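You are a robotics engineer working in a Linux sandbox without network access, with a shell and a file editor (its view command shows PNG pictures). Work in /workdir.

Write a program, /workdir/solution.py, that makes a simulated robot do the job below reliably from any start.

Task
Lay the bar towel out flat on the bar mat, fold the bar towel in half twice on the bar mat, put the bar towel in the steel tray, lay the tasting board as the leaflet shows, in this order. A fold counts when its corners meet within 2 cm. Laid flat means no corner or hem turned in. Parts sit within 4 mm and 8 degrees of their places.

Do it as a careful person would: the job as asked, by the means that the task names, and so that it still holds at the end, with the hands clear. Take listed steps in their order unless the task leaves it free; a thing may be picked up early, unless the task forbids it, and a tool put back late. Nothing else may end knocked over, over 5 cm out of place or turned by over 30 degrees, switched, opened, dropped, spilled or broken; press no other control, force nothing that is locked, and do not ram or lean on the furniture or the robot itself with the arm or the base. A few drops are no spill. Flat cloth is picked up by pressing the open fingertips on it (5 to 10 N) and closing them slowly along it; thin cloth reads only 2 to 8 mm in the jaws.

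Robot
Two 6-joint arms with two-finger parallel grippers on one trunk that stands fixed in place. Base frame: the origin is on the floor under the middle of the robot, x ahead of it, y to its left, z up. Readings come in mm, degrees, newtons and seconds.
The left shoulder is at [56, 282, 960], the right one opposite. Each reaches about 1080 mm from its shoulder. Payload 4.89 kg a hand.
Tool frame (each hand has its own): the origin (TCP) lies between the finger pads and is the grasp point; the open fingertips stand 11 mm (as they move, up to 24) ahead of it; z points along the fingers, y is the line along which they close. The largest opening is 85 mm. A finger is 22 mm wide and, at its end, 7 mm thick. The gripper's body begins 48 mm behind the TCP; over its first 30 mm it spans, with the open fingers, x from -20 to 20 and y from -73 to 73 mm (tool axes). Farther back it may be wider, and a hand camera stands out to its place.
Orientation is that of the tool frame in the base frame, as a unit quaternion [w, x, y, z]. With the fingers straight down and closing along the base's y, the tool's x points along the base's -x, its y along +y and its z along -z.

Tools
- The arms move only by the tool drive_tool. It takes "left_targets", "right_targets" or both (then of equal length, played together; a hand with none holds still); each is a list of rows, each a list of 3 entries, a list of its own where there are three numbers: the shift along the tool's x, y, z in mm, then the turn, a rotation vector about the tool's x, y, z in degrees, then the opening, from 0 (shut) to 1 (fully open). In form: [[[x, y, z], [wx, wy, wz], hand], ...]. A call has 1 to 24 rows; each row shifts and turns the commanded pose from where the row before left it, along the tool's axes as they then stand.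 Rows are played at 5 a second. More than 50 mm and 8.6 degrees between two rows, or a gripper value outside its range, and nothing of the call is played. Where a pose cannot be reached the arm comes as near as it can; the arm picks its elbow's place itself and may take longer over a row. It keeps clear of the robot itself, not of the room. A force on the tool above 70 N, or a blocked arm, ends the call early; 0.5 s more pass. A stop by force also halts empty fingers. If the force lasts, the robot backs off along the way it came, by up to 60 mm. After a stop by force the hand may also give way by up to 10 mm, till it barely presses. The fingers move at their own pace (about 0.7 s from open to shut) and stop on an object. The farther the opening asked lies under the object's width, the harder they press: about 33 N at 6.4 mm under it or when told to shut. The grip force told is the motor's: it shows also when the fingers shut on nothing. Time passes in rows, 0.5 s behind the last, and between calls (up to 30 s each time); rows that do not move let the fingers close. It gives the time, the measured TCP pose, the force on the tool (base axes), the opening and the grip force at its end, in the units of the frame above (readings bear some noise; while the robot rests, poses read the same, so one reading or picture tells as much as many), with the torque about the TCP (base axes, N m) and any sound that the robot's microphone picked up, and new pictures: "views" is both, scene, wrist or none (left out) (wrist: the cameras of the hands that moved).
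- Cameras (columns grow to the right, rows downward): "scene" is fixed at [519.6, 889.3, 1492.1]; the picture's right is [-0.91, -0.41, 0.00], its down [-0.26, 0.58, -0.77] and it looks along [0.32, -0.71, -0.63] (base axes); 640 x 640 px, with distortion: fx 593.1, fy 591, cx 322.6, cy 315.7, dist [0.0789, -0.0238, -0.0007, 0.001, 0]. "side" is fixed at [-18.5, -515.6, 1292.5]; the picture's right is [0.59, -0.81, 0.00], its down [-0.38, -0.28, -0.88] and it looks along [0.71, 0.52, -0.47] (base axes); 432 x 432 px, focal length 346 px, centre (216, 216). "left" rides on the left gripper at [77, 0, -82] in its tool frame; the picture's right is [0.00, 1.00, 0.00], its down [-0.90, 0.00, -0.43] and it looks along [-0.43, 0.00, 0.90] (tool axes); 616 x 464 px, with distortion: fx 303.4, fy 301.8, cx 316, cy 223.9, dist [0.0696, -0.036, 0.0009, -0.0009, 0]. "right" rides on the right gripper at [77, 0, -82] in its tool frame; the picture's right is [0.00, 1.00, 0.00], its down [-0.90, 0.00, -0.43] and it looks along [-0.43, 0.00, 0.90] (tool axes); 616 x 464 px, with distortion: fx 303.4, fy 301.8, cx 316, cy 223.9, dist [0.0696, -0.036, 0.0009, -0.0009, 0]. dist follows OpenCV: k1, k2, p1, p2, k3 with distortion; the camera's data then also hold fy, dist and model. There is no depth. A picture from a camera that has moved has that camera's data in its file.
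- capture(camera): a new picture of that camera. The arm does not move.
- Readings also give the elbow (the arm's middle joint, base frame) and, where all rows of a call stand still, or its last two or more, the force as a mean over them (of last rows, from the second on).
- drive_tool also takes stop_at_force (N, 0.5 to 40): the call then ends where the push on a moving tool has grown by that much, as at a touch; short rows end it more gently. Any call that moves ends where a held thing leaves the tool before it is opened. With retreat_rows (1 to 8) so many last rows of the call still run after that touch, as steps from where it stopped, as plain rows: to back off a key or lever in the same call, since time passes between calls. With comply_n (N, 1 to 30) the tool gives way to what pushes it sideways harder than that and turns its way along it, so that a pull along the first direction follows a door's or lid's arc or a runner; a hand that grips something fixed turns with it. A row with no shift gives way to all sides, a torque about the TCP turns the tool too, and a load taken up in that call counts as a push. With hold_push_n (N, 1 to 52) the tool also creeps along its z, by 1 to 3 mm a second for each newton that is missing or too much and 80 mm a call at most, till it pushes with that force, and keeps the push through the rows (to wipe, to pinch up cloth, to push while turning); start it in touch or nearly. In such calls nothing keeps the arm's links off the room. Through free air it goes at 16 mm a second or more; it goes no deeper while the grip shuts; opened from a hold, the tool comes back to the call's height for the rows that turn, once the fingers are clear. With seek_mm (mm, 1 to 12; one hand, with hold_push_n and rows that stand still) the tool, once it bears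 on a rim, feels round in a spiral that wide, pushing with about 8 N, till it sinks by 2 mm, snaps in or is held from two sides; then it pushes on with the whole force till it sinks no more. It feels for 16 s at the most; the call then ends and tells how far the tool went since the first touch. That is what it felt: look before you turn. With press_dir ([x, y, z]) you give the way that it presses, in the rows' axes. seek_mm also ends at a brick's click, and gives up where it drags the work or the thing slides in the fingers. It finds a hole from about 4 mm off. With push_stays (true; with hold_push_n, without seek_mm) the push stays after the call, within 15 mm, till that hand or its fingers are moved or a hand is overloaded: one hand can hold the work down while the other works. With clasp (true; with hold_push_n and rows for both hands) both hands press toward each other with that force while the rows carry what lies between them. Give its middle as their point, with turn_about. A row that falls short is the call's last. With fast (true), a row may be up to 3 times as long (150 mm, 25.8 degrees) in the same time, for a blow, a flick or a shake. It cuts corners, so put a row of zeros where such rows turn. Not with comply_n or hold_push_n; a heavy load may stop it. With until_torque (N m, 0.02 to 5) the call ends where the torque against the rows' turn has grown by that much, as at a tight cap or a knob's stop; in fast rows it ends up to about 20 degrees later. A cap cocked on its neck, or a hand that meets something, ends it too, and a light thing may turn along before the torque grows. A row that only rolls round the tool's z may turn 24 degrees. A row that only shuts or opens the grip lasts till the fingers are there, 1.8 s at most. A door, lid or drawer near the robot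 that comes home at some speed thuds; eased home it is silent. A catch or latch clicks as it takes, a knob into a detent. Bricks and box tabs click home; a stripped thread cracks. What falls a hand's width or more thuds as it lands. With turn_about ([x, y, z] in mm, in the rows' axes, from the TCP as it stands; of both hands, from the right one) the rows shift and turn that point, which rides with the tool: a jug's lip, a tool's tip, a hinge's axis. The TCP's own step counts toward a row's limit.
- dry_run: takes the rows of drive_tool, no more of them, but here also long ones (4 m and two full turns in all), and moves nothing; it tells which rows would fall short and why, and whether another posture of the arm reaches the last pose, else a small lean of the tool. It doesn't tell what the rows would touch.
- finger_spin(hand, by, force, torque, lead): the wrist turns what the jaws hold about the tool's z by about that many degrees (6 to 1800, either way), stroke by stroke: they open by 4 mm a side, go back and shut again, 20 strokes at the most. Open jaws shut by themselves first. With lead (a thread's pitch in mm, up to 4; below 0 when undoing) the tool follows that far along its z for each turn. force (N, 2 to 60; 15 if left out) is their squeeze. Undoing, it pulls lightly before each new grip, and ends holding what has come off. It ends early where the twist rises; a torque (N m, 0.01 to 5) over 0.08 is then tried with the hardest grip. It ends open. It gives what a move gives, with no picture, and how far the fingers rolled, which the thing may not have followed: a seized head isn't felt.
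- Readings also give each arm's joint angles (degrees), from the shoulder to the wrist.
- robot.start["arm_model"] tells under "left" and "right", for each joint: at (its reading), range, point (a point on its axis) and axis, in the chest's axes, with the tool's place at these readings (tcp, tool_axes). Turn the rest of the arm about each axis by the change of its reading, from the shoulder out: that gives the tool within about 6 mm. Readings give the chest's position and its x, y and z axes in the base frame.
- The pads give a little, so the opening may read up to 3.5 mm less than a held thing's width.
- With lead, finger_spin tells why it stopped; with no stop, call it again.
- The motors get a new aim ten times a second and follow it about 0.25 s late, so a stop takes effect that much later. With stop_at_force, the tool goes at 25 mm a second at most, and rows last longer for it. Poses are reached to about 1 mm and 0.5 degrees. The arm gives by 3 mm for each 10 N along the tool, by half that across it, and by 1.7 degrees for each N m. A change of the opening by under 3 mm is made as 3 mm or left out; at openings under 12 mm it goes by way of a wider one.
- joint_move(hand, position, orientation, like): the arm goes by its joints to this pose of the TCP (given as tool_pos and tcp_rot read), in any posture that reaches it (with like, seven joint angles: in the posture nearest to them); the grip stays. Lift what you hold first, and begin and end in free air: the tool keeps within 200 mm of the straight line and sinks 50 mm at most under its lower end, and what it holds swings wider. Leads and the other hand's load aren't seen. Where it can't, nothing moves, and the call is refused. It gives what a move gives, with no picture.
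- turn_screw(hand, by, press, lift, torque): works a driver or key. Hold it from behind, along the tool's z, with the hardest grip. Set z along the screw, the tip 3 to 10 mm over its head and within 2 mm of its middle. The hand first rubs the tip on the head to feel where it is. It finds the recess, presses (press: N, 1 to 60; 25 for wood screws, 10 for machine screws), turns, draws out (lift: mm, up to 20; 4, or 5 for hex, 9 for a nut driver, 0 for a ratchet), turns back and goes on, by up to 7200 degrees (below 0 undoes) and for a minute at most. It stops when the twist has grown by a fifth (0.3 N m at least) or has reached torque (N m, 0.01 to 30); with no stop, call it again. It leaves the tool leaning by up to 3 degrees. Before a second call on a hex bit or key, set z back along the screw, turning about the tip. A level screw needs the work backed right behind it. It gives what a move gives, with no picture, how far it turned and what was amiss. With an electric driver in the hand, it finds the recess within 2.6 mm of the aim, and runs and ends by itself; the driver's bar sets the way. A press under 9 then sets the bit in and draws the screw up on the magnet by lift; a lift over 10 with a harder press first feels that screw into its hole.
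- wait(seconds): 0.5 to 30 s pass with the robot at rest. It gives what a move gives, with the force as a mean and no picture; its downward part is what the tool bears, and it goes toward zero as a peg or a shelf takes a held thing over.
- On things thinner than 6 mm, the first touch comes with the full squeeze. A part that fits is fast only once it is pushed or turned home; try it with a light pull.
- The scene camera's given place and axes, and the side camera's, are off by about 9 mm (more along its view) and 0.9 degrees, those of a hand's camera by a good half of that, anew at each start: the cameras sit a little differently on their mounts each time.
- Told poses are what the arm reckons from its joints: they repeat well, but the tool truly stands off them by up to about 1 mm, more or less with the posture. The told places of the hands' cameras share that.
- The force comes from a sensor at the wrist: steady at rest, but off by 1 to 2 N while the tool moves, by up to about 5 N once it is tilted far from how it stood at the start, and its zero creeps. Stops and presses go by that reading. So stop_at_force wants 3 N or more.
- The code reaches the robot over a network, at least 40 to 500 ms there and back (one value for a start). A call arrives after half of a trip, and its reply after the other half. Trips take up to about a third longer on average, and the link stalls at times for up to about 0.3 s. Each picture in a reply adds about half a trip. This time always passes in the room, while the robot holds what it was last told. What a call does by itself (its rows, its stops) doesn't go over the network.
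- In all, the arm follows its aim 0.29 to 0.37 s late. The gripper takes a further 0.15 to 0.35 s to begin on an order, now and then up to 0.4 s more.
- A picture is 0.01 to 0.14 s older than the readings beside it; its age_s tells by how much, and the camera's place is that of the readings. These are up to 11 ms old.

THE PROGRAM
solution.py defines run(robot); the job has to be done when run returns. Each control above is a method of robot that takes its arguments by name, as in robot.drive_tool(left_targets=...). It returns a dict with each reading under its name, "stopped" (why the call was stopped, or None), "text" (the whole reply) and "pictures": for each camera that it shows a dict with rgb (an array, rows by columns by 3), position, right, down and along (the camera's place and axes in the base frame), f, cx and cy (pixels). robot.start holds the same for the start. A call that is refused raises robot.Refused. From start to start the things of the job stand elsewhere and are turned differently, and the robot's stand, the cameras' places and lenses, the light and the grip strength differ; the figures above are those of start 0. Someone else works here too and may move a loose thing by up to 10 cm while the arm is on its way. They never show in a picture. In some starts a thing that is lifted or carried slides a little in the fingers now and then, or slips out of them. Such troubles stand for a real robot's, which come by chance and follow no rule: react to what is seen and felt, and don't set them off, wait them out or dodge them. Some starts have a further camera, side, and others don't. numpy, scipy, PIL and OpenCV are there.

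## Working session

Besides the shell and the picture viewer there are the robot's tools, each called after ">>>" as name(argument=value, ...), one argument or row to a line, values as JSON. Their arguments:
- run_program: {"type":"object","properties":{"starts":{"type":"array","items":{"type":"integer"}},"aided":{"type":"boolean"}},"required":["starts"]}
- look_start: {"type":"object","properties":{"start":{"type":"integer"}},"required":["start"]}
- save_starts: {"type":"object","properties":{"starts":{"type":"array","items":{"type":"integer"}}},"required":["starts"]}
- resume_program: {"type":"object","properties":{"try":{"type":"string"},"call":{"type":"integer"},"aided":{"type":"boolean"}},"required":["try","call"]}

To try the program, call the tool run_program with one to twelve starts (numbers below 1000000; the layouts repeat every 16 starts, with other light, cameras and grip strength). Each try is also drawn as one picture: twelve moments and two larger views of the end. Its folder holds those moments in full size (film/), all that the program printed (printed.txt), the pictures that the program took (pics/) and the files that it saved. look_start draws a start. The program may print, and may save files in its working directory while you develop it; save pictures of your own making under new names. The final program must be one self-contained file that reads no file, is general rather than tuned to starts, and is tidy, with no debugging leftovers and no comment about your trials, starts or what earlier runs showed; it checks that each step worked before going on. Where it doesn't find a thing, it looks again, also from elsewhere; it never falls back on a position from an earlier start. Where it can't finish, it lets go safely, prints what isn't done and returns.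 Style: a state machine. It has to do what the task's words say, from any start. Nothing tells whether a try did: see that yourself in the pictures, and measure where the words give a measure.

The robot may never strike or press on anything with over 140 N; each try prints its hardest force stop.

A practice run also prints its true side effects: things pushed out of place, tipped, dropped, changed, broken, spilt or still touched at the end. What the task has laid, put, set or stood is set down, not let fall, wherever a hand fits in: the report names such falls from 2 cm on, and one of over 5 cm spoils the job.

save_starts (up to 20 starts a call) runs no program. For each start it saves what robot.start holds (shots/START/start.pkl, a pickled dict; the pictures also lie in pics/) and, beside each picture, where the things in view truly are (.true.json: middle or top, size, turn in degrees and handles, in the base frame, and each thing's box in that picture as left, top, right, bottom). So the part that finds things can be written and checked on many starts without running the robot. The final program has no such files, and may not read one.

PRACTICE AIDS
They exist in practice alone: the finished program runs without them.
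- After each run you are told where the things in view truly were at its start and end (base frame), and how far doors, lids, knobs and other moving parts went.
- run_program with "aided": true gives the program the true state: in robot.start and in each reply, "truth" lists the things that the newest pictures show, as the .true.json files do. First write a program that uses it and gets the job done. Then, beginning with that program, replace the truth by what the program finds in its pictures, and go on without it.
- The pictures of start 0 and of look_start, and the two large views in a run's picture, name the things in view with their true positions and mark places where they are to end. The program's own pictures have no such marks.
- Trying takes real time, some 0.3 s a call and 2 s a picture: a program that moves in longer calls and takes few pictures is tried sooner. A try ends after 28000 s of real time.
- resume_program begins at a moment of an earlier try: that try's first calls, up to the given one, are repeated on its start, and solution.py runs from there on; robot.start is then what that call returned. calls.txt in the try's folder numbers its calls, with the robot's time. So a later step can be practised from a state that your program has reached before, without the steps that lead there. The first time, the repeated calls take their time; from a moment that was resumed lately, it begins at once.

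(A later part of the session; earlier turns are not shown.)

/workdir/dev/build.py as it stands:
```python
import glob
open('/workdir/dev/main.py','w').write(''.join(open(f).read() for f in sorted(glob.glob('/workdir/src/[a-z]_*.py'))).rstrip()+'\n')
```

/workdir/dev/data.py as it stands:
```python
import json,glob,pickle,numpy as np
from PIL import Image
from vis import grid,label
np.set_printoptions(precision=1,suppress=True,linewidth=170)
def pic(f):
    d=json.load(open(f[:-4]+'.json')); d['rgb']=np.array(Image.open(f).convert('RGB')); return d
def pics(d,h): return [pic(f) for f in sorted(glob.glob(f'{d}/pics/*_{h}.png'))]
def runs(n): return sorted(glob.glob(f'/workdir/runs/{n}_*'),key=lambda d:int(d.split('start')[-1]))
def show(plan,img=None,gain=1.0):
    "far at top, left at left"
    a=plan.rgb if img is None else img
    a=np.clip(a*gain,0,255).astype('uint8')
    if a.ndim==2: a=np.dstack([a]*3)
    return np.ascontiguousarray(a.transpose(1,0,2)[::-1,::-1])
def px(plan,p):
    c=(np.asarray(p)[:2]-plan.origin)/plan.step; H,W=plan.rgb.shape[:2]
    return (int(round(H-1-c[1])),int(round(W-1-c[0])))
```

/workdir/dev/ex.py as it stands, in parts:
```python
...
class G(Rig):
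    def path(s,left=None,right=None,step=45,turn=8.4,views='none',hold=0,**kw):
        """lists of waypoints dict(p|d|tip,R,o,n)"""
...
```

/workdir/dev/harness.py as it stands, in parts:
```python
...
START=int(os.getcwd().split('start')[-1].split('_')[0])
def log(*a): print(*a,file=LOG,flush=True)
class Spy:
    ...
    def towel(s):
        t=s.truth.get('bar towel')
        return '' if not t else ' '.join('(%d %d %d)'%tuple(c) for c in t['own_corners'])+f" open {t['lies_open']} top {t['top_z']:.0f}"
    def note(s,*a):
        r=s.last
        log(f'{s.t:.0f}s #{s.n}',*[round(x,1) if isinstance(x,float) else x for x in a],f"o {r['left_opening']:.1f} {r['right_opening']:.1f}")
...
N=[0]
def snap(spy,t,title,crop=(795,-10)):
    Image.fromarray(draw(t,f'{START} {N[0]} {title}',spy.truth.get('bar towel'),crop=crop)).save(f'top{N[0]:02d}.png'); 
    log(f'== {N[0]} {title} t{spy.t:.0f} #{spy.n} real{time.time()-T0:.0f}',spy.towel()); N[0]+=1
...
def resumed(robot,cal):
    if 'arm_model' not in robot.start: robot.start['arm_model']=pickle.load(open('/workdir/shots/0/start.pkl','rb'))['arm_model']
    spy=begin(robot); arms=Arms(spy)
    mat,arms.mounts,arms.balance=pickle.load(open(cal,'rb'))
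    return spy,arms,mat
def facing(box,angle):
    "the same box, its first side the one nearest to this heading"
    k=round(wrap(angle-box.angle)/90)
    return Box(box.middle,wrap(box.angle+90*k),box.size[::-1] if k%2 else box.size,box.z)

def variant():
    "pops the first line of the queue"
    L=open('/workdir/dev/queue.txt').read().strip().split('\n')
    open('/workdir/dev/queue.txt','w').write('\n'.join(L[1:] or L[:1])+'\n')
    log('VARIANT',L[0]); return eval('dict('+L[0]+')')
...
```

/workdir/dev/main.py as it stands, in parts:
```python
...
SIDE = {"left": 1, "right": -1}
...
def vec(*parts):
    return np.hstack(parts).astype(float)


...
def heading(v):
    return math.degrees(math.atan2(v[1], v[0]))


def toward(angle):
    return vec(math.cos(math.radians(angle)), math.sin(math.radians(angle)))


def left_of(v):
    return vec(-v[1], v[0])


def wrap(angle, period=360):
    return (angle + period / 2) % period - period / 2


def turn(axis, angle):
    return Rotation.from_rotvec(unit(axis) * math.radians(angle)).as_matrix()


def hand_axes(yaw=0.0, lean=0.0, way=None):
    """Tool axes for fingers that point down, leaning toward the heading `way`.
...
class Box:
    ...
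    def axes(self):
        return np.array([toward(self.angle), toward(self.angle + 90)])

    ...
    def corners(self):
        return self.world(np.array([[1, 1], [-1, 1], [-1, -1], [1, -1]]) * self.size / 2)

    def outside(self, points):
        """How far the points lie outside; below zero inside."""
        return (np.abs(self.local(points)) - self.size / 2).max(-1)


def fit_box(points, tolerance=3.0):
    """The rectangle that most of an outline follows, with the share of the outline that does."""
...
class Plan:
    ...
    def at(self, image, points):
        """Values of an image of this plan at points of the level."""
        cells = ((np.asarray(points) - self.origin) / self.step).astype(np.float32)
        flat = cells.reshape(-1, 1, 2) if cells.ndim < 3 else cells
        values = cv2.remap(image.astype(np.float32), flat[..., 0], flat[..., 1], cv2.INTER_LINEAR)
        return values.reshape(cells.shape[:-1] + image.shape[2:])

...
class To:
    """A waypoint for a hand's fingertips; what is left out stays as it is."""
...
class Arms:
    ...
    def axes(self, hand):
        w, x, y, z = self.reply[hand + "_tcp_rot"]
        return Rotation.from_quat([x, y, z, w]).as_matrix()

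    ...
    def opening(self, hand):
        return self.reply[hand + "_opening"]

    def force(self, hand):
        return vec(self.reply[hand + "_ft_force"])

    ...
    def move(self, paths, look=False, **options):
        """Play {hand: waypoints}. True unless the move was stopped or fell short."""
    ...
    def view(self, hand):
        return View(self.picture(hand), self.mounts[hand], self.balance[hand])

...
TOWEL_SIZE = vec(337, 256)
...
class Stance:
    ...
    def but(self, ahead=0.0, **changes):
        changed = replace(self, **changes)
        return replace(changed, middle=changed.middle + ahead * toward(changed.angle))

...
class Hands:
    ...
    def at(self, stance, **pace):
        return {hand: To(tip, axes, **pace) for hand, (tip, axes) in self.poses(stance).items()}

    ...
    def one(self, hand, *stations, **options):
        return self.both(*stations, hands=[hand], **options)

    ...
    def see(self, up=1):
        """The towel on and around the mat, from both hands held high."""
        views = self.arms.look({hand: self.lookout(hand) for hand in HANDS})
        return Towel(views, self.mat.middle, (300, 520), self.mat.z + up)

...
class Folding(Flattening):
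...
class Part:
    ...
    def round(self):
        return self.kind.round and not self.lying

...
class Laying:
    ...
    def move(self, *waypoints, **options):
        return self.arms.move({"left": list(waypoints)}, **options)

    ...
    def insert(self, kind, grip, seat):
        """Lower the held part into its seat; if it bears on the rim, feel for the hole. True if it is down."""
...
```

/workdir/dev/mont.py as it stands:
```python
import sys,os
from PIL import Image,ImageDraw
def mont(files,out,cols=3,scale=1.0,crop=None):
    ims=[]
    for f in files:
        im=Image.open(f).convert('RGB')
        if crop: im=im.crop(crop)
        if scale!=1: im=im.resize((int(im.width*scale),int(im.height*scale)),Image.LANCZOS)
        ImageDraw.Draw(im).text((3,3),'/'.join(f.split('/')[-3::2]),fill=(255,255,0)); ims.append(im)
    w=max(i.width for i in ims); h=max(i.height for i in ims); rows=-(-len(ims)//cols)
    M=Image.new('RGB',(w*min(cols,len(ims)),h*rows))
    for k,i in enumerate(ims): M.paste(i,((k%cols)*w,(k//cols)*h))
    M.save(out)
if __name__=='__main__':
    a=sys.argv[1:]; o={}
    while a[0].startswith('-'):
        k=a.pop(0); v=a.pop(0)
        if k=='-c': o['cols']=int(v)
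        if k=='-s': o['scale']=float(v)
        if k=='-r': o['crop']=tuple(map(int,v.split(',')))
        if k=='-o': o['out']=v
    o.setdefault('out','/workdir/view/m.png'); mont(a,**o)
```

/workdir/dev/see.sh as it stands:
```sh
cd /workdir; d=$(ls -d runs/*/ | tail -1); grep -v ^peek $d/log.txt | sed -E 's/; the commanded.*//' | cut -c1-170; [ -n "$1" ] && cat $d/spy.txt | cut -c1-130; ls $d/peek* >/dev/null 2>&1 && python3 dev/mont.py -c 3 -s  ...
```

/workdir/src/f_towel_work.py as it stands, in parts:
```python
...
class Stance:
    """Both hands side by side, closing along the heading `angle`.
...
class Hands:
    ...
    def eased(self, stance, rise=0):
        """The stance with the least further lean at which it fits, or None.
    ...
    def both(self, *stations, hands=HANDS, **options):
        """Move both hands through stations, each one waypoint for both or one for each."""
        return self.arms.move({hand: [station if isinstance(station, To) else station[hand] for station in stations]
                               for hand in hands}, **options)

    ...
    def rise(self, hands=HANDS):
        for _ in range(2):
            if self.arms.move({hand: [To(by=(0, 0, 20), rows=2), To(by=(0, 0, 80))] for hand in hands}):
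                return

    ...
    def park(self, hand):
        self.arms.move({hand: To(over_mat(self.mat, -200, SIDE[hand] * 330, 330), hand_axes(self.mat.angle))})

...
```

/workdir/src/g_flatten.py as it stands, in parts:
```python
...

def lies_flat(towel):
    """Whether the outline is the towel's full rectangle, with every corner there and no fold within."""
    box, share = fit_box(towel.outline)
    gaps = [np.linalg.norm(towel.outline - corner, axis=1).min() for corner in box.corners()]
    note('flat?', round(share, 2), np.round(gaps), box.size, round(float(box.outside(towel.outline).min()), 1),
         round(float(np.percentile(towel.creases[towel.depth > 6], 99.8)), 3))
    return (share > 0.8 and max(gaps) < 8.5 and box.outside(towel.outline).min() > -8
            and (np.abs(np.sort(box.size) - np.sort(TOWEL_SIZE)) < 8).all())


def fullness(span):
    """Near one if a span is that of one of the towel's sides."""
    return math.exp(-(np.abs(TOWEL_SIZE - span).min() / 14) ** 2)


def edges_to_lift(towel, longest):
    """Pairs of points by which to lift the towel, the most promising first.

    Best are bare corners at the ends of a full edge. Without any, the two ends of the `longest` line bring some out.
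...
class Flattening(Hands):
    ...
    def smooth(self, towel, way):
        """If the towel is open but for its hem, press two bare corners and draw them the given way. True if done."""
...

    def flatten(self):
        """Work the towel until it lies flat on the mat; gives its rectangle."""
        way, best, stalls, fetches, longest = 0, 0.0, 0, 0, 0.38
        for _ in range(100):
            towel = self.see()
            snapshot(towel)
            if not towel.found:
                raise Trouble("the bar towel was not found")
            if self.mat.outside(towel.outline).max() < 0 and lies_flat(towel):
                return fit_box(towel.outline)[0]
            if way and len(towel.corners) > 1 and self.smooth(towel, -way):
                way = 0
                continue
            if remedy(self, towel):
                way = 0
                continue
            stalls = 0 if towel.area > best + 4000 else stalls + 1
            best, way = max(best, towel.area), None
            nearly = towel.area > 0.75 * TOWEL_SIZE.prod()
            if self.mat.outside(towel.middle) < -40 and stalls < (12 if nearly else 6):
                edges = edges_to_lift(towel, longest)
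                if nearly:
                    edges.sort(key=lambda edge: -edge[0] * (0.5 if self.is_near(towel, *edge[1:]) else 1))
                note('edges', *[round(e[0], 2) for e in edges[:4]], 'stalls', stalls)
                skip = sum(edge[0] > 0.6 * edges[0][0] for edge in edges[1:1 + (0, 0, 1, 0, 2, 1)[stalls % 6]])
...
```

>>> resume_program(
  try="066_start169",
  call=97,
  aided=true,
)

```text
start 169: the program ran to its end; ended at 310 s after 14 calls; force stops 0; side effects: none; picture: runs/067_start169/film.png
truly, at the start (base frame, mm): bar towel middle [945.0, -341.0, 761.0], its own corners [[885.0, -362.0, 741.0], [950.0, -431.0, 759.0], [985.0, -422.0, 744.0], [872.0, -274.0, 741.0]], 20% lying open; bar mat top [800.0, -10.0, 744.0], turned -90.0 degrees; towel tray top [725.0, -375.0, 744.0], turned -90.0 degrees; yellow taster glass middle [965.0, 345.0, 776.0], turned -90.0 degrees; yellow name block middle [889.0, 340.0, 756.0], turned -70.0 degrees; red taster glass middle [944.0, 523.0, 776.0], turned -81.0 degrees; red name block middle [803.0, 252.0, 756.0], turned -75.0 degrees; black taster glass middle [879.0, 237.0, 776.0], turned -52.0 degrees; black name block middle [890.0, 406.0, 756.0], turned -126.0 degrees; blue taster glass middle [970.0, 414.0, 776.0], turned -100.0 degrees; blue name block middle [818.0, 314.0, 756.0], turned -124.0 degrees; steel tray middle [725.0, -375.0, 751.0], turned -90.0 degrees
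truly, at the end (base frame, mm): bar towel middle [758.0, -32.0, 745.0], its own corners [[630.0, -204.0, 745.0], [873.0, -183.0, 754.0], [883.0, 138.0, 745.0], [626.0, 133.0, 750.0]], 100% lying open; bar mat top [800.0, -10.0, 744.0], turned -90.0 degrees; towel tray top [725.0, -375.0, 744.0], turned -90.0 degrees; yellow taster glass middle [965.0, 345.0, 776.0], turned -90.0 degrees; yellow name block middle [889.0, 340.0, 756.0], turned -70.0 degrees; red taster glass middle [944.0, 523.0, 776.0], turned -81.0 degrees; red name block middle [803.0, 252.0, 756.0], turned -75.0 degrees; black taster glass middle [879.0, 237.0, 776.0], turned -52.0 degrees; black name block middle [890.0, 406.0, 756.0], turned -126.0 degrees; blue taster glass middle [970.0, 414.0, 776.0], turned -100.0 degrees; blue name block middle [818.0, 314.0, 756.0], turned -124.0 degrees; steel tray middle [725.0, -375.0, 751.0], turned -90.0 degrees; wheat beer can middle [1145.0, -100.0, 797.0], turned -105.0 degrees; wheat beer can middle [1145.0, -182.0, 797.0], turned -88.0 degrees; amber beer can middle [1145.0, -264.0, 797.0], turned -71.0 degrees; tasting board middle [705.0, 370.0, 755.0], turned -90.0 degrees
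```

```bash
cd /workdir; bash dev/see.sh
```

```text
VARIANT stow=1
== 0 start t285 #1 real489 (630 -204 745) (873 -183 754) (883 138 745) (626 133 750) open 1.0 top 754
0 (630 -204 745) (873 -183 754) (883 138 745) (626 133 750) open 1.0 top 754
90 (630 -204 745) (873 -183 754) (883 138 745) (626 133 750) open 1.0 top 754
45 (630 -204 745) (873 -183 754) (883 138 745) (626 133 750) open 1.0 top 754
-60 (630 -204 745) (873 -183 754) (883 138 745) (626 133 750) open 1.0 top 754
no reach 135
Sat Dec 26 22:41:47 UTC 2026
```

View /workdir/view/m.png

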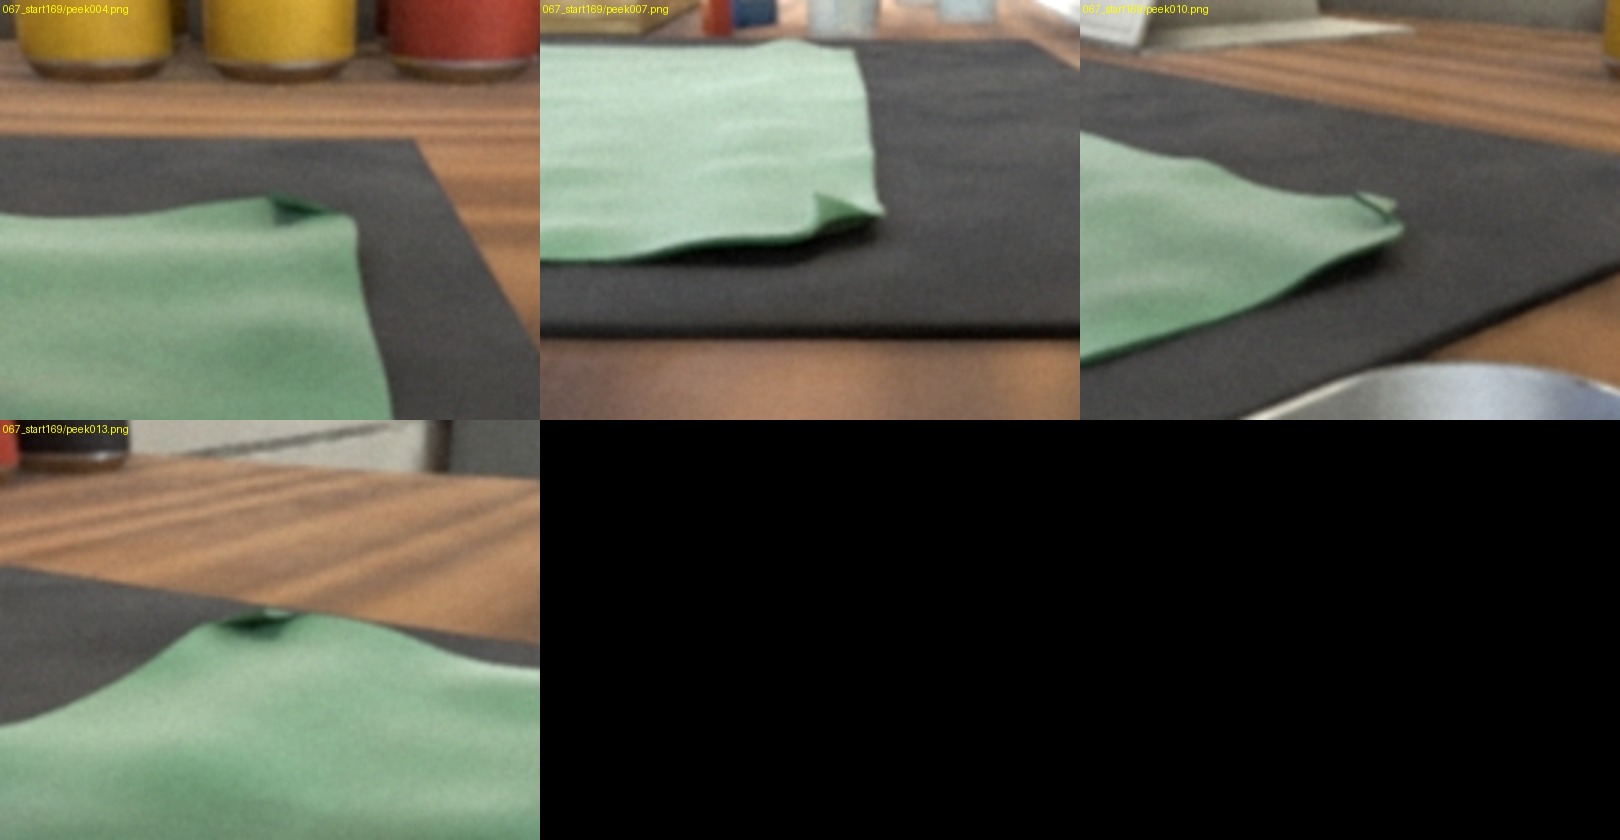

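```bash
cd /workdir; cat > solution.py <<'E'
import sys
sys.path.insert(0,'/workdir/dev')
from harness import *
def run(robot):
    d=f'/workdir/runs/066_start{START}'
    spy,arms,mat=resumed(robot,d+'/cal.pkl')
    w=Folding(arms,mat); V=variant()
    t=w.see(); box,_=fit_box(t.outline); box=facing(box,0)
    gaps=[np.linalg.norm(t.outline-c,axis=1).min() for c in box.corners()]; k=int(np.argmax(gaps)); c=box.corners()[k]
    log(np.round(gaps),c)
    ang=box.angle+(45,135,-135,-45)[k]; out=toward(ang); h='right'; w.park('left')
    def P(a,z): return vec(c+a*out,mat.z+z)
    def peek():
        v=arms.view(h); Image.fromarray(np.clip(v.rgb*1.3,0,255).astype(np.uint8)).crop((166,170,466,400)).rotate(180).resize((540,414),Image.BICUBIC).save(f'peek{spy.n:03d}.png'); log(spy.n,spy.towel(),arms.opening(h),arms.force(h))
    for m in V['m']:
        if m=='pinch':   # closing along the diagonal
            ax=hand_axes(wrap(ang+90,180))
            arms.move({h:[To(P(-17,80),ax,V.get('g',36)),To(P(-17,6),step=25)]})
            arms.move({h:[To(rows=3),To(gap=V.get('g2',8),rows=6),To(rows=2)]},hold_push_n=V.get('f',4)); peek()
            arms.move({h:[To(by=(0,0,4)),To(gap=0),To(rows=2),To(by=vec(out*V.get('pull',15),0),step=5)]}); peek()
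            arms.move({h:[To(gap=30,rows=3),To(rows=3),To(by=(0,0,60))]}); peek()
        if m=='wedge':
            ax=hand_axes(ang,V.get('tilt',50))@turn((0,0,1),V.get('roll',0))
            z=V.get('z',4)
            arms.move({h:[To(P(-45,80),ax,0),To(P(-45,z+8),step=25),To(P(-45,z),step=4),To(P(-20,z),step=4)]}); peek()
            arms.move({h:[To(P(15,z),step=4)]}); peek()
            arms.move({h:[To(by=(0,0,60))]}); peek()
        if m=='press':
            ax=hand_axes(wrap(ang+90,180))
            arms.move({h:[To(P(-18,80),ax,0),To(P(-18,12),step=25)]})
            arms.move({h:[To(rows=6)]},hold_push_n=V.get('f',20)); peek()
            arms.move({h:[To(by=(0,0,60))]}); peek()
        t=w.see(); snap(spy,t,m); w.park('left')
E
printf "m=['pinch']\nm=['press']\n" > dev/queue.txt
```

```text
(no output)
```

>>> resume_program(
  try="066_start169",
  call=97,
  aided=true,
)

```text
start 169: the program ran to its end; ended at 305 s after 11 calls; force stops 0; side effects: none; picture: runs/068_start169/film.png
truly, at the start (base frame, mm): bar towel middle [945.0, -341.0, 761.0], its own corners [[885.0, -362.0, 741.0], [950.0, -431.0, 759.0], [985.0, -422.0, 744.0], [872.0, -274.0, 741.0]], 20% lying open; bar mat top [800.0, -10.0, 744.0], turned -90.0 degrees; towel tray top [725.0, -375.0, 744.0], turned -90.0 degrees; yellow taster glass middle [965.0, 345.0, 776.0], turned -90.0 degrees; yellow name block middle [889.0, 340.0, 756.0], turned -70.0 degrees; red taster glass middle [944.0, 523.0, 776.0], turned -81.0 degrees; red name block middle [803.0, 252.0, 756.0], turned -75.0 degrees; black taster glass middle [879.0, 237.0, 776.0], turned -52.0 degrees; black name block middle [890.0, 406.0, 756.0], turned -126.0 degrees; blue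 taster glass middle [970.0, 414.0, 776.0], turned -100.0 degrees; blue name block middle [818.0, 314.0, 756.0], turned -124.0 degrees; steel tray middle [725.0, -375.0, 751.0], turned -90.0 degrees
truly, at the end (base frame, mm): bar towel middle [768.0, -46.0, 746.0], its own corners [[644.0, -218.0, 745.0], [885.0, -195.0, 752.0], [886.0, 125.0, 745.0], [635.0, 119.0, 750.0]], 100% lying open; bar mat top [800.0, -10.0, 744.0], turned -90.0 degrees; towel tray top [725.0, -375.0, 744.0], turned -90.0 degrees; yellow taster glass middle [965.0, 345.0, 776.0], turned -90.0 degrees; yellow name block middle [889.0, 340.0, 756.0], turned -70.0 degrees; red taster glass middle [944.0, 523.0, 776.0], turned -81.0 degrees; red name block middle [803.0, 252.0, 756.0], turned -75.0 degrees; black taster glass middle [879.0, 237.0, 776.0], turned -52.0 degrees; black name block middle [890.0, 406.0, 756.0], turned -126.0 degrees; blue taster glass middle [970.0, 414.0, 776.0], turned -100.0 degrees; blue name block middle [818.0, 314.0, 756.0], turned -124.0 degrees; tasting board middle [705.0, 370.0, 755.0], turned -90.0 degrees
```

```bash
cd /workdir; sed -i 's/top0\[1-9\]/top0[0-9]/' dev/see.sh; bash dev/see.sh
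```

```text
VARIANT m=['pinch']
[ 3.  2.  0. 13.] [ 891. -200.]
5 (637 -209 745) (875 -186 746) (884 132 745) (631 128 750) open 1.0 top 753 6.8 [-1.  3.  3.]
7 (644 -218 745) (887 -198 747) (886 125 745) (635 119 750) open 1.0 top 756 2.2 [-1.  1. -0.]
9 (644 -218 745) (885 -195 752) (886 125 745) (635 119 750) open 1.0 top 754 29.5 [-0. -0. -2.]
== 0 pinch t303 #10 real38 (644 -218 745) (885 -195 752) (886 125 745) (635 119 750) open 1.0 top 754
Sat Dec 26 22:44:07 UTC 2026
```

View /workdir/view/m.png

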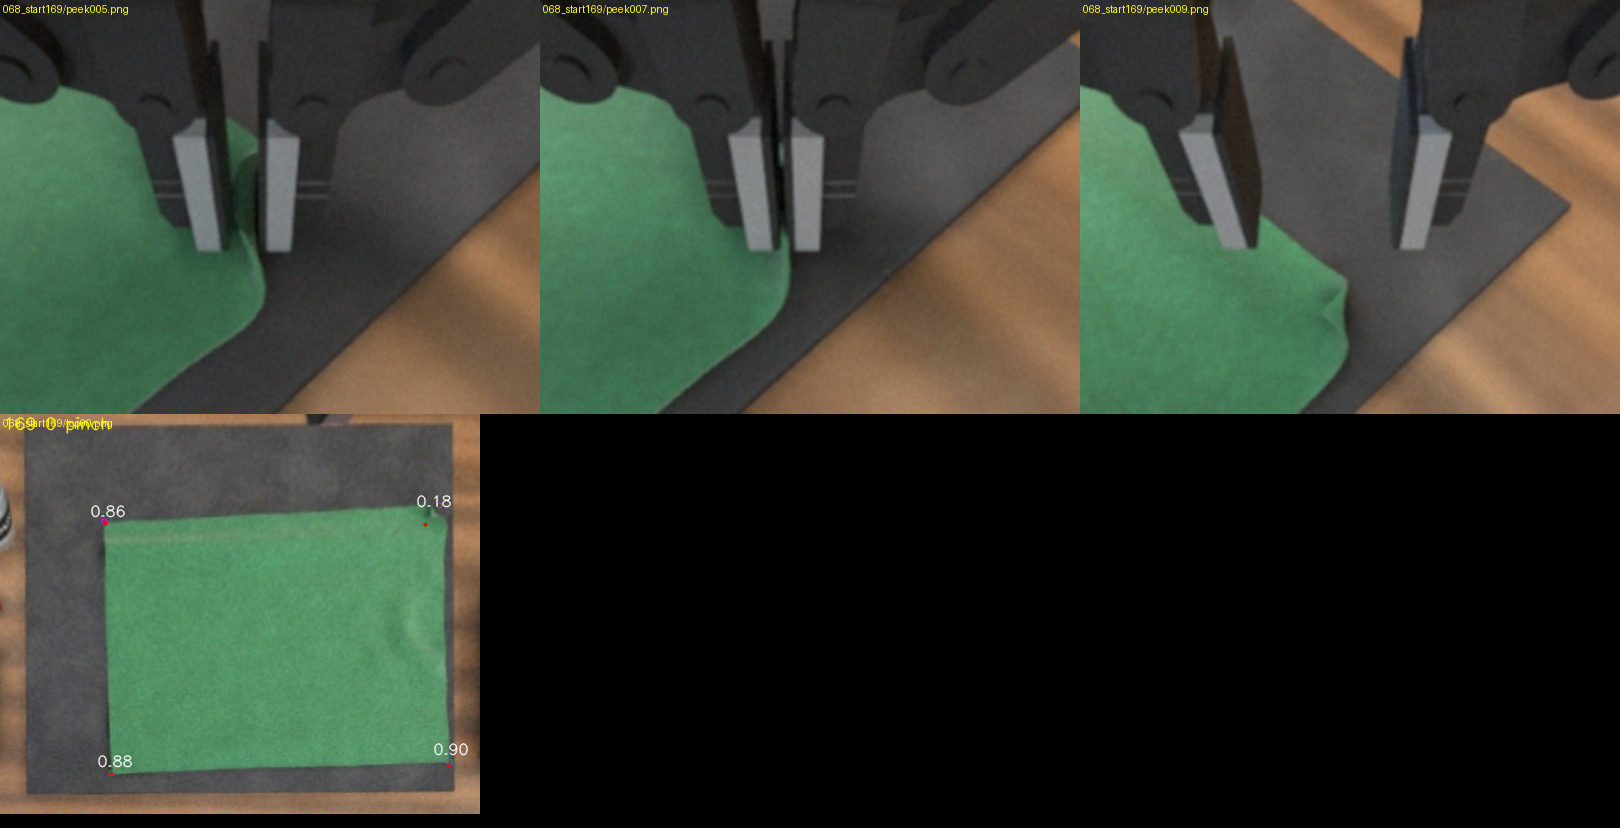

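```bash
cd /workdir; python3 - <<'E'
s=open('solution.py').read()
s=s.replace("        if m=='wedge':","""        if m=='cross':
            ax=hand_axes(wrap(ang,180)); a=V.get('a',-30)
            arms.move({h:[To(P(a,80),ax,V.get('g',44)),To(P(a,6),step=25)]})
            arms.move({h:[To(rows=3)]},hold_push_n=V.get('f',5)); peek()
            arms.move({h:[To(gap=V.get('g2',20),rows=6),To(rows=2)]},hold_push_n=V.get('f',5)); peek()
            arms.move({h:[To(gap=V.get('g',44),rows=5),To(rows=2)]},hold_push_n=V.get('f',5))
            arms.move({h:[To(by=(0,0,40))]}); peek()
        if m=='wedge':""")
s=s.replace("        t=w.see(); snap(spy,t,m); w.park('left')","""        t=w.see(); snap(spy,t,m); w.park('left')
        box,_=fit_box(t.outline); box=facing(box,0); c=box.corners()[k]; g=np.linalg.norm(t.outline-c,axis=1).min(); log('gap',m,g)
        if g<7: break""")
open('solution.py','w').write(s)
E
printf "m=['cross','wedge','press']\n" > dev/queue.txt
```

```text
(no output)
```

>>> resume_program(
  try="066_start169",
  call=97,
  aided=true,
)

```text
start 169: the program ran to its end; ended at 318 s after 20 calls; force stops 0; side effects: none; picture: runs/069_start169/film.png
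truly, at the start (base frame, mm): bar towel middle [945.0, -341.0, 761.0], its own corners [[885.0, -362.0, 741.0], [950.0, -431.0, 759.0], [985.0, -422.0, 744.0], [872.0, -274.0, 741.0]], 20% lying open; bar mat top [800.0, -10.0, 744.0], turned -90.0 degrees; towel tray top [725.0, -375.0, 744.0], turned -90.0 degrees; yellow taster glass middle [965.0, 345.0, 776.0], turned -90.0 degrees; yellow name block middle [889.0, 340.0, 756.0], turned -70.0 degrees; red taster glass middle [944.0, 523.0, 776.0], turned -81.0 degrees; red name block middle [803.0, 252.0, 756.0], turned -75.0 degrees; black taster glass middle [879.0, 237.0, 776.0], turned -52.0 degrees; black name block middle [890.0, 406.0, 756.0], turned -126.0 degrees; blue taster glass middle [970.0, 414.0, 776.0], turned -100.0 degrees; blue name block middle [818.0, 314.0, 756.0], turned -124.0 degrees; steel tray middle [725.0, -375.0, 751.0], turned -90.0 degrees
truly, at the end (base frame, mm): bar towel middle [793.0, -73.0, 746.0], its own corners [[675.0, -246.0, 741.0], [918.0, -224.0, 753.0], [905.0, 99.0, 745.0], [657.0, 88.0, 750.0]], 99% lying open; bar mat top [800.0, -10.0, 744.0], turned -90.0 degrees; towel tray top [725.0, -375.0, 744.0], turned -90.0 degrees; yellow taster glass middle [965.0, 345.0, 776.0], turned -90.0 degrees; yellow name block middle [889.0, 340.0, 756.0], turned -70.0 degrees; red taster glass middle [944.0, 523.0, 776.0], turned -81.0 degrees; red name block middle [803.0, 252.0, 756.0], turned -75.0 degrees; black taster glass middle [879.0, 237.0, 776.0], turned -52.0 degrees; black name block middle [890.0, 406.0, 756.0], turned -126.0 degrees; blue taster glass middle [970.0, 414.0, 776.0], turned -100.0 degrees; blue name block middle [818.0, 314.0, 756.0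], turned -124.0 degrees; tasting board middle [705.0, 370.0, 755.0], turned -90.0 degrees
```

```bash
cd /workdir; bash dev/see.sh
```

```text
VARIANT m=['cross','wedge','press']
[ 3.  2.  0. 13.] [ 891. -200.]
5 (630 -204 745) (875 -185 753) (883 138 745) (626 133 750) open 1.0 top 753 44.3 [-1.  0.  4.]
7 (636 -206 745) (877 -184 753) (884 134 745) (628 132 750) open 0.99 top 753 20.2 [1. 1. 5.]
10 (636 -206 745) (876 -185 753) (884 134 745) (628 132 750) open 0.99 top 753 44.3 [ 0.  0. -1.]
== 0 cross t301 #11 real28 (636 -206 745) (876 -185 753) (884 134 745) (628 132 750) open 0.99 top 753
gap cross 10.852798558359927
14 (646 -214 745) (890 -196 753) (885 127 745) (635 121 750) open 1.0 top 754 0.0 [-7.  8. 11.]
16 (673 -244 741) (917 -221 753) (902 102 745) (655 90 750) open 1.0 top 756 0.0 [-14.  14.  24.]
18 (675 -246 741) (918 -224 753) (905 99 745) (657 88 750) open 0.99 top 756 0.0 [ 0.  1. -4.]
== 1 wedge t316 #19 real50 (675 -246 741) (918 -224 753) (905 99 745) (657 88 750) open 0.99 top 756
gap wedge 6.023260461223924
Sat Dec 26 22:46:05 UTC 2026
```

View /workdir/view/m.png

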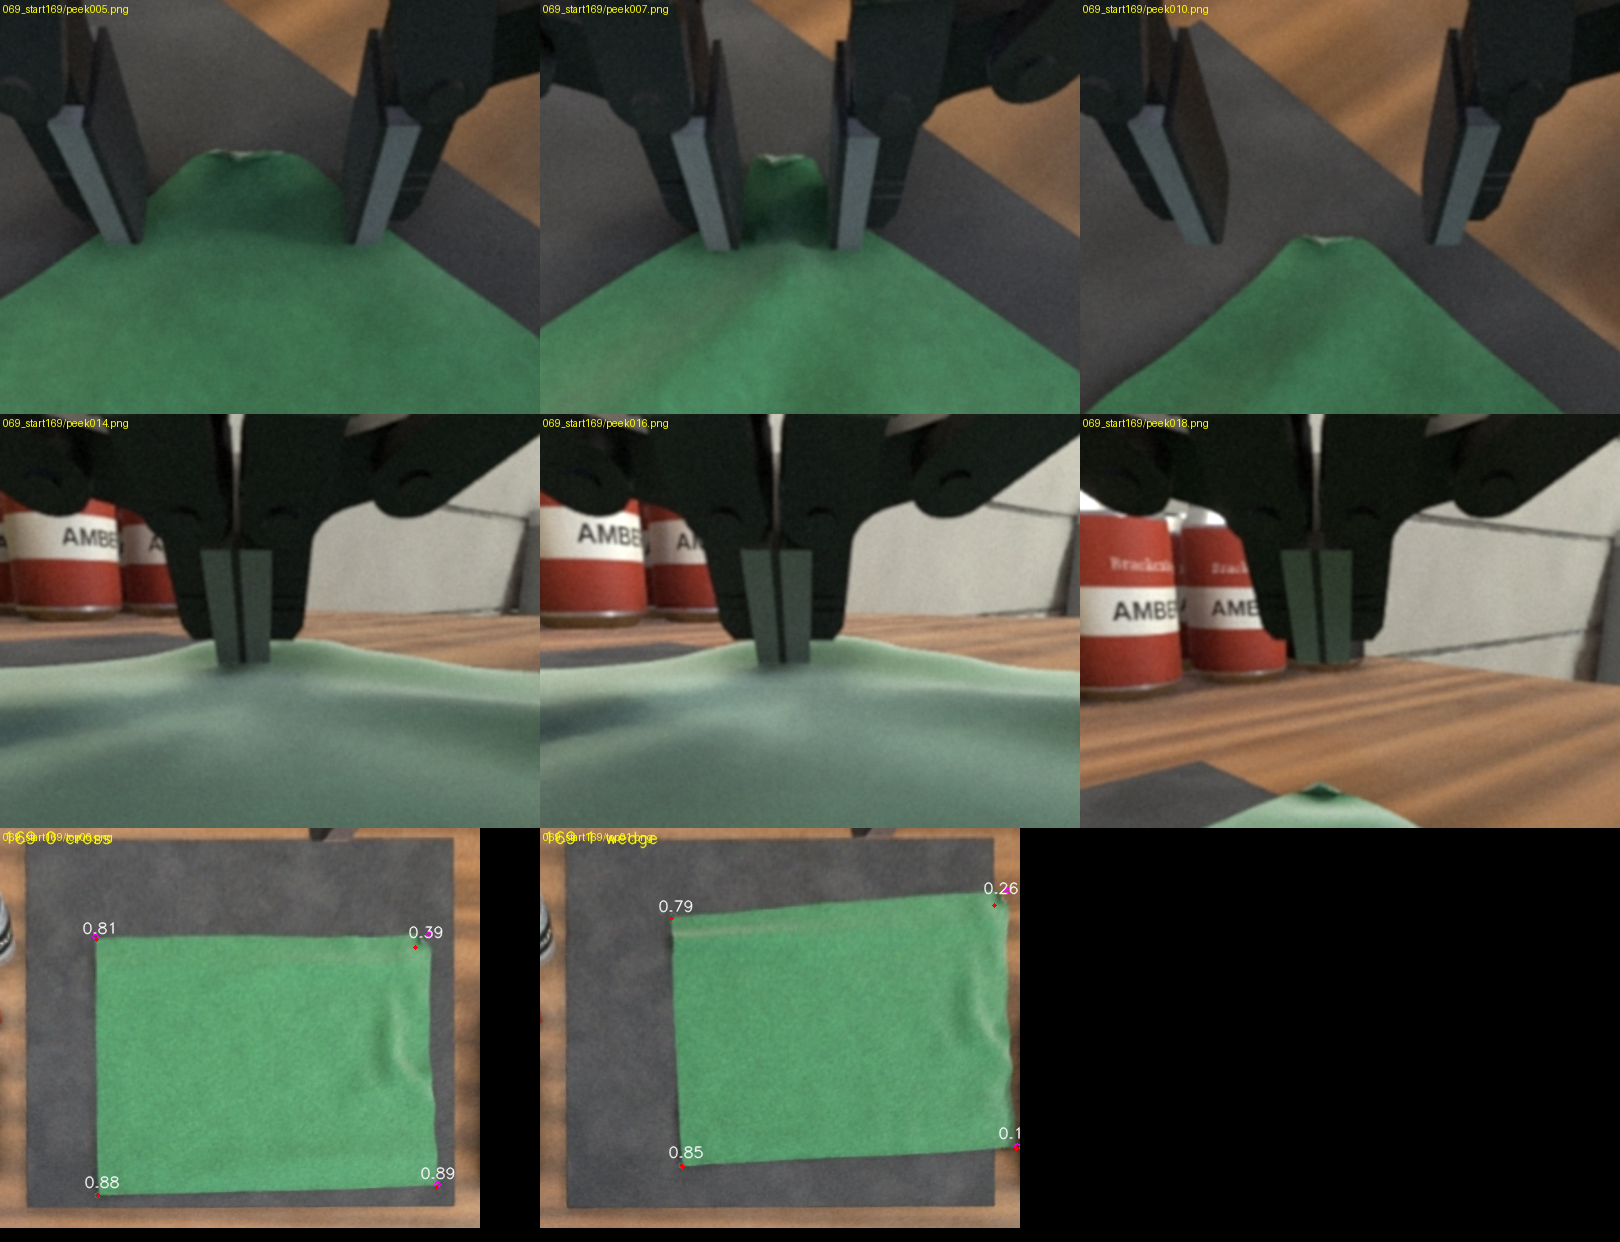

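```bash
cd /workdir; python3 - <<'E'
s=open('solution.py').read()
s=s.replace("        if m=='wedge':","""        if m=='sweep':
            ax=hand_axes(wrap(ang+90,180)) if V.get('broad',1) else hand_axes(wrap(ang,180))
            ax=turn(vec(-left_of(out),0),V.get('tilt',0))@ax
            hold=vec(c-V.get('hd',230)*out,mat.z)
            arms.move({'left':[To(hold+(0,0,80),hand_axes(0,8,-90),0),To(hold+(0,0,6),step=25)],h:[To(P(-48,80),ax,0),To(P(-48,6),step=25)]})
            arms.move({'left':To(rows=4),h:To(rows=4)},hold_push_n=4); log(arms.tip(h),arms.tip('left'),mat.z)
            arms.move({h:[To(by=(0,0,V.get('z',2.5))),To(by=vec(out*22,0),step=4),To()]}); peek()
            arms.move({h:[To(by=vec(out*12,V.get('r',0)),step=3),To()]}); peek()
            arms.move({h:[To(by=vec(out*24,0),step=4),To()]}); peek()
            w.rise(); log(spy.towel())
        if m=='wedge':""")
s=s.replace("if g<7: break","if spy.truth['bar towel']['own_corners'][1][2]<748: break")
open('solution.py','w').write(s)
E
printf "m=['sweep']\n" > dev/queue.txt
```

```text
(no output)
```

>>> resume_program(
  try="066_start169",
  call=97,
  aided=true,
)

```text
start 169: the program ran to its end; ended at 307 s after 13 calls; force stops 0; side effects: none; picture: runs/070_start169/film.png
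truly, at the start (base frame, mm): bar towel middle [945.0, -341.0, 761.0], its own corners [[885.0, -362.0, 741.0], [950.0, -431.0, 759.0], [985.0, -422.0, 744.0], [872.0, -274.0, 741.0]], 20% lying open; bar mat top [800.0, -10.0, 744.0], turned -90.0 degrees; towel tray top [725.0, -375.0, 744.0], turned -90.0 degrees; yellow taster glass middle [965.0, 345.0, 776.0], turned -90.0 degrees; yellow name block middle [889.0, 340.0, 756.0], turned -70.0 degrees; red taster glass middle [944.0, 523.0, 776.0], turned -81.0 degrees; red name block middle [803.0, 252.0, 756.0], turned -75.0 degrees; black taster glass middle [879.0, 237.0, 776.0], turned -52.0 degrees; black name block middle [890.0, 406.0, 756.0], turned -126.0 degrees; blue taster glass middle [970.0, 414.0, 776.0], turned -100.0 degrees; blue name block middle [818.0, 314.0, 756.0], turned -124.0 degrees; steel tray middle [725.0, -375.0, 751.0], turned -90.0 degrees
truly, at the end (base frame, mm): bar towel middle [759.0, -34.0, 745.0], its own corners [[636.0, -205.0, 745.0], [888.0, -199.0, 753.0], [884.0, 133.0, 745.0], [628.0, 132.0, 750.0]], 100% lying open; bar mat top [800.0, -10.0, 744.0], turned -90.0 degrees; towel tray top [725.0, -375.0, 744.0], turned -90.0 degrees; yellow taster glass middle [965.0, 345.0, 776.0], turned -90.0 degrees; yellow name block middle [889.0, 340.0, 756.0], turned -70.0 degrees; red taster glass middle [944.0, 523.0, 776.0], turned -81.0 degrees; red name block middle [803.0, 252.0, 756.0], turned -75.0 degrees; black taster glass middle [879.0, 237.0, 776.0], turned -52.0 degrees; black name block middle [890.0, 406.0, 756.0], turned -126.0 degrees; blue taster glass middle [970.0, 414.0, 776.0], turned -100.0 degrees; blue name block middle [818.0, 314.0, 756.0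], turned -124.0 degrees; tasting board middle [705.0, 370.0, 755.0], turned -90.0 degrees
```

```bash
cd /workdir; bash dev/see.sh
```

```text
VARIANT m=['sweep']
[ 3.  2.  0. 13.] [ 891. -200.]
[ 855. -168.  746.] [726. -41. 744.] 742.900095999808
6 (635 -205 745) (880 -190 753) (884 133 745) (628 132 750) open 1.0 top 753 0.0 [-2.  2.  2.]
8 (636 -205 745) (889 -199 755) (884 133 745) (628 132 750) open 1.0 top 755 0.0 [-2.  2.  2.]
10 (636 -205 745) (894 -206 744) (884 133 745) (628 132 750) open 1.0 top 751 0.0 [-2.  1.  2.]
(636 -205 745) (888 -199 753) (884 133 745) (628 132 750) open 1.0 top 753
== 0 sweep t304 #12 real29 (636 -205 745) (888 -199 753) (884 133 745) (628 132 750) open 1.0 top 753
gap sweep 0.5256630070716618
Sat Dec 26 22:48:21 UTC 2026
```

View /workdir/view/m.png

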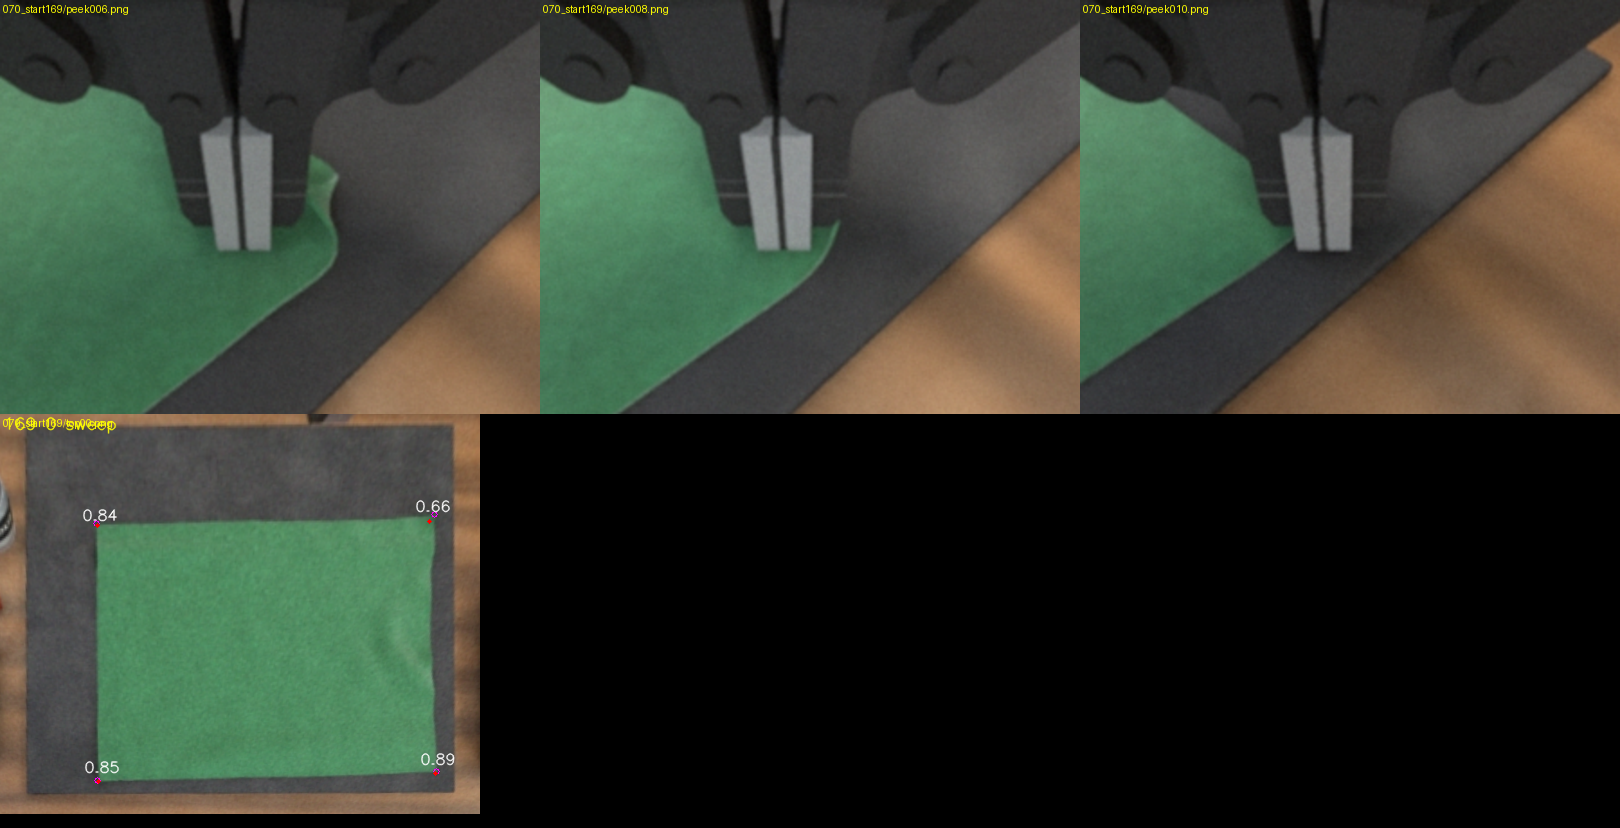

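```bash
cd /workdir; python3 - <<'E'
p='src/g_flatten.py'; s=open(p).read()
old=s[s.index("def lies_flat"):s.index("def fullness")]
new='''def rectangle_of(towel):
    """The towel's full rectangle and how far the cloth stays from each corner; None unless the outline follows it."""
    box, share = fit_box(towel.outline)
    gaps = np.linalg.norm(towel.outline - box.corners()[:, None], axis=2).min(1)
    note('flat?', round(share, 2), np.round(gaps), box.size, round(float(box.outside(towel.outline).min()), 1))
    if share > 0.75 and (np.abs(np.sort(box.size) - np.sort(TOWEL_SIZE)) < 10).all():
        return box, share, gaps
    return None


'''
s=s.replace(old,new)
s=s.replace('''    def flatten(self):''','''    def brush_out(self, box, index, gap):
        """Hold the towel down with one hand and sweep a corner that is turned in outward with the other."""
        corner, out = box.corners()[index], toward(box.angle + 45 + 90 * index)
        hand = "left" if out @ self.mat.axes[1] > 0 else "right"
        inset = 2 * gap + 26
        start = self.eased(Stance(corner - (inset + 95) * out, wrap(heading(SIDE[hand] * out) - 90), 190), 60)
        note('BRUSH', index, round(gap), bool(start))
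        if start and self.both(self.at(start.but(up=60), gap=0), To(), self.at(start.but(up=7), step=25)):
            self.both(To(rows=4), hold_push_n=4)
            self.one(hand, To(by=(0, 0, 3)), To(by=vec((inset + 6) * out, 0), step=4), To())
        self.rise()

    def flatten(self):''')
old=s[s.index("            if self.mat.outside(towel.outline).max() < 0 and lies_flat(towel):"):s.index("            stalls = 0 if towel.area")]
new='''            box, share = fit_box(towel.outline)
            gaps = np.linalg.norm(towel.outline - box.corners()[:, None], axis=2).min(1)
            misfit = np.abs(np.sort(box.size) - np.sort(TOWEL_SIZE)).max()
            note('flat?', round(share, 2), np.round(gaps), box.size, round(float(box.outside(towel.outline).min()), 1))
            if self.mat.outside(towel.outline).max() < 0 and share > 0.8 and misfit < 8:
                if gaps.max() < 8.5 and box.outside(towel.outline).min() > -8:
                    return box
                if 8.5 <= gaps.max() < 40 and brushed < 2:
                    self.brush_out(box, gaps.argmax(), gaps.max())
                    way, brushed = 0, brushed + 1
                    continue
            if way and len(towel.corners) > 1 and self.smooth(towel, -way):
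                way = 0
                continue
            brushed = 0
'''
s=s.replace(old,new).replace("way, best, stalls, fetches, longest = 0, 0.0, 0, 0, 0.38","way, best, stalls, fetches, brushed, longest = 0, 0.0, 0, 0, 0, 0.38")
s=s.replace(s[s.index("def rectangle_of"):s.index("def fullness")],"")
open(p,'w').write(s)
E
python3 dev/build.py; cat > solution.py <<'E'
import sys
sys.path.insert(0,'/workdir/dev')
from harness import *
def run(robot):
    d=f'/workdir/runs/066_start{START}'
    spy,arms,mat=resumed(robot,d+'/cal.pkl')
    w=Folding(arms,mat)
    def sn(t):
        snap(spy,t,'')
        if N[0]>3: raise Trouble
    main.snapshot=sn
    box=w.flatten(); w.park('left')
    c=np.array(spy.truth['bar towel']['own_corners'])[1]
    for f,n in ((5,2),(10,24)):
        arms.move({'right':[To(vec(c[:2],800),hand_axes(45),0),To(vec(c[:2],752),step=10)]})
        arms.move({'right':To(rows=4+n-4*(n>20))},hold_push_n=f); log('pressed',spy.towel())
        w.rise(['right']); log('free',spy.towel())
E
```

```text
(no output)
```

>>> resume_program(
  try="066_start169",
  call=97,
  aided=true,
)

```text
start 169: the program ran to its end; ended at 320 s after 13 calls; force stops 0; side effects: none; picture: runs/071_start169/film.png
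truly, at the start (base frame, mm): bar towel middle [945.0, -341.0, 761.0], its own corners [[885.0, -362.0, 741.0], [950.0, -431.0, 759.0], [985.0, -422.0, 744.0], [872.0, -274.0, 741.0]], 20% lying open; bar mat top [800.0, -10.0, 744.0], turned -90.0 degrees; towel tray top [725.0, -375.0, 744.0], turned -90.0 degrees; yellow taster glass middle [965.0, 345.0, 776.0], turned -90.0 degrees; yellow name block middle [889.0, 340.0, 756.0], turned -70.0 degrees; red taster glass middle [944.0, 523.0, 776.0], turned -81.0 degrees; red name block middle [803.0, 252.0, 756.0], turned -75.0 degrees; black taster glass middle [879.0, 237.0, 776.0], turned -52.0 degrees; black name block middle [890.0, 406.0, 756.0], turned -126.0 degrees; blue taster glass middle [970.0, 414.0, 776.0], turned -100.0 degrees; blue name block middle [818.0, 314.0, 756.0], turned -124.0 degrees; steel tray middle [725.0, -375.0, 751.0], turned -90.0 degrees
truly, at the end (base frame, mm): bar towel middle [759.0, -34.0, 745.0], its own corners [[634.0, -205.0, 745.0], [887.0, -198.0, 753.0], [884.0, 134.0, 745.0], [628.0, 132.0, 750.0]], 100% lying open; bar mat top [800.0, -10.0, 744.0], turned -90.0 degrees; towel tray top [725.0, -375.0, 744.0], turned -90.0 degrees; yellow taster glass middle [965.0, 345.0, 776.0], turned -90.0 degrees; yellow name block middle [889.0, 340.0, 756.0], turned -70.0 degrees; red taster glass middle [944.0, 523.0, 776.0], turned -81.0 degrees; red name block middle [803.0, 252.0, 756.0], turned -75.0 degrees; black taster glass middle [879.0, 237.0, 776.0], turned -52.0 degrees; black name block middle [890.0, 406.0, 756.0], turned -126.0 degrees; blue taster glass middle [970.0, 414.0, 776.0], turned -100.0 degrees; blue name block middle [818.0, 314.0, 756.0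], turned -124.0 degrees; wheat beer can middle [1145.0, -182.0, 797.0], turned -88.0 degrees; steel tray middle [725.0, -375.0, 751.0], turned -90.0 degrees; amber beer can middle [1145.0, -264.0, 797.0], turned -71.0 degrees; wheat beer can middle [1145.0, -100.0, 797.0], turned -105.0 degrees; amber beer can middle [1145.0, -346.0, 797.0], turned -105.0 degrees
```

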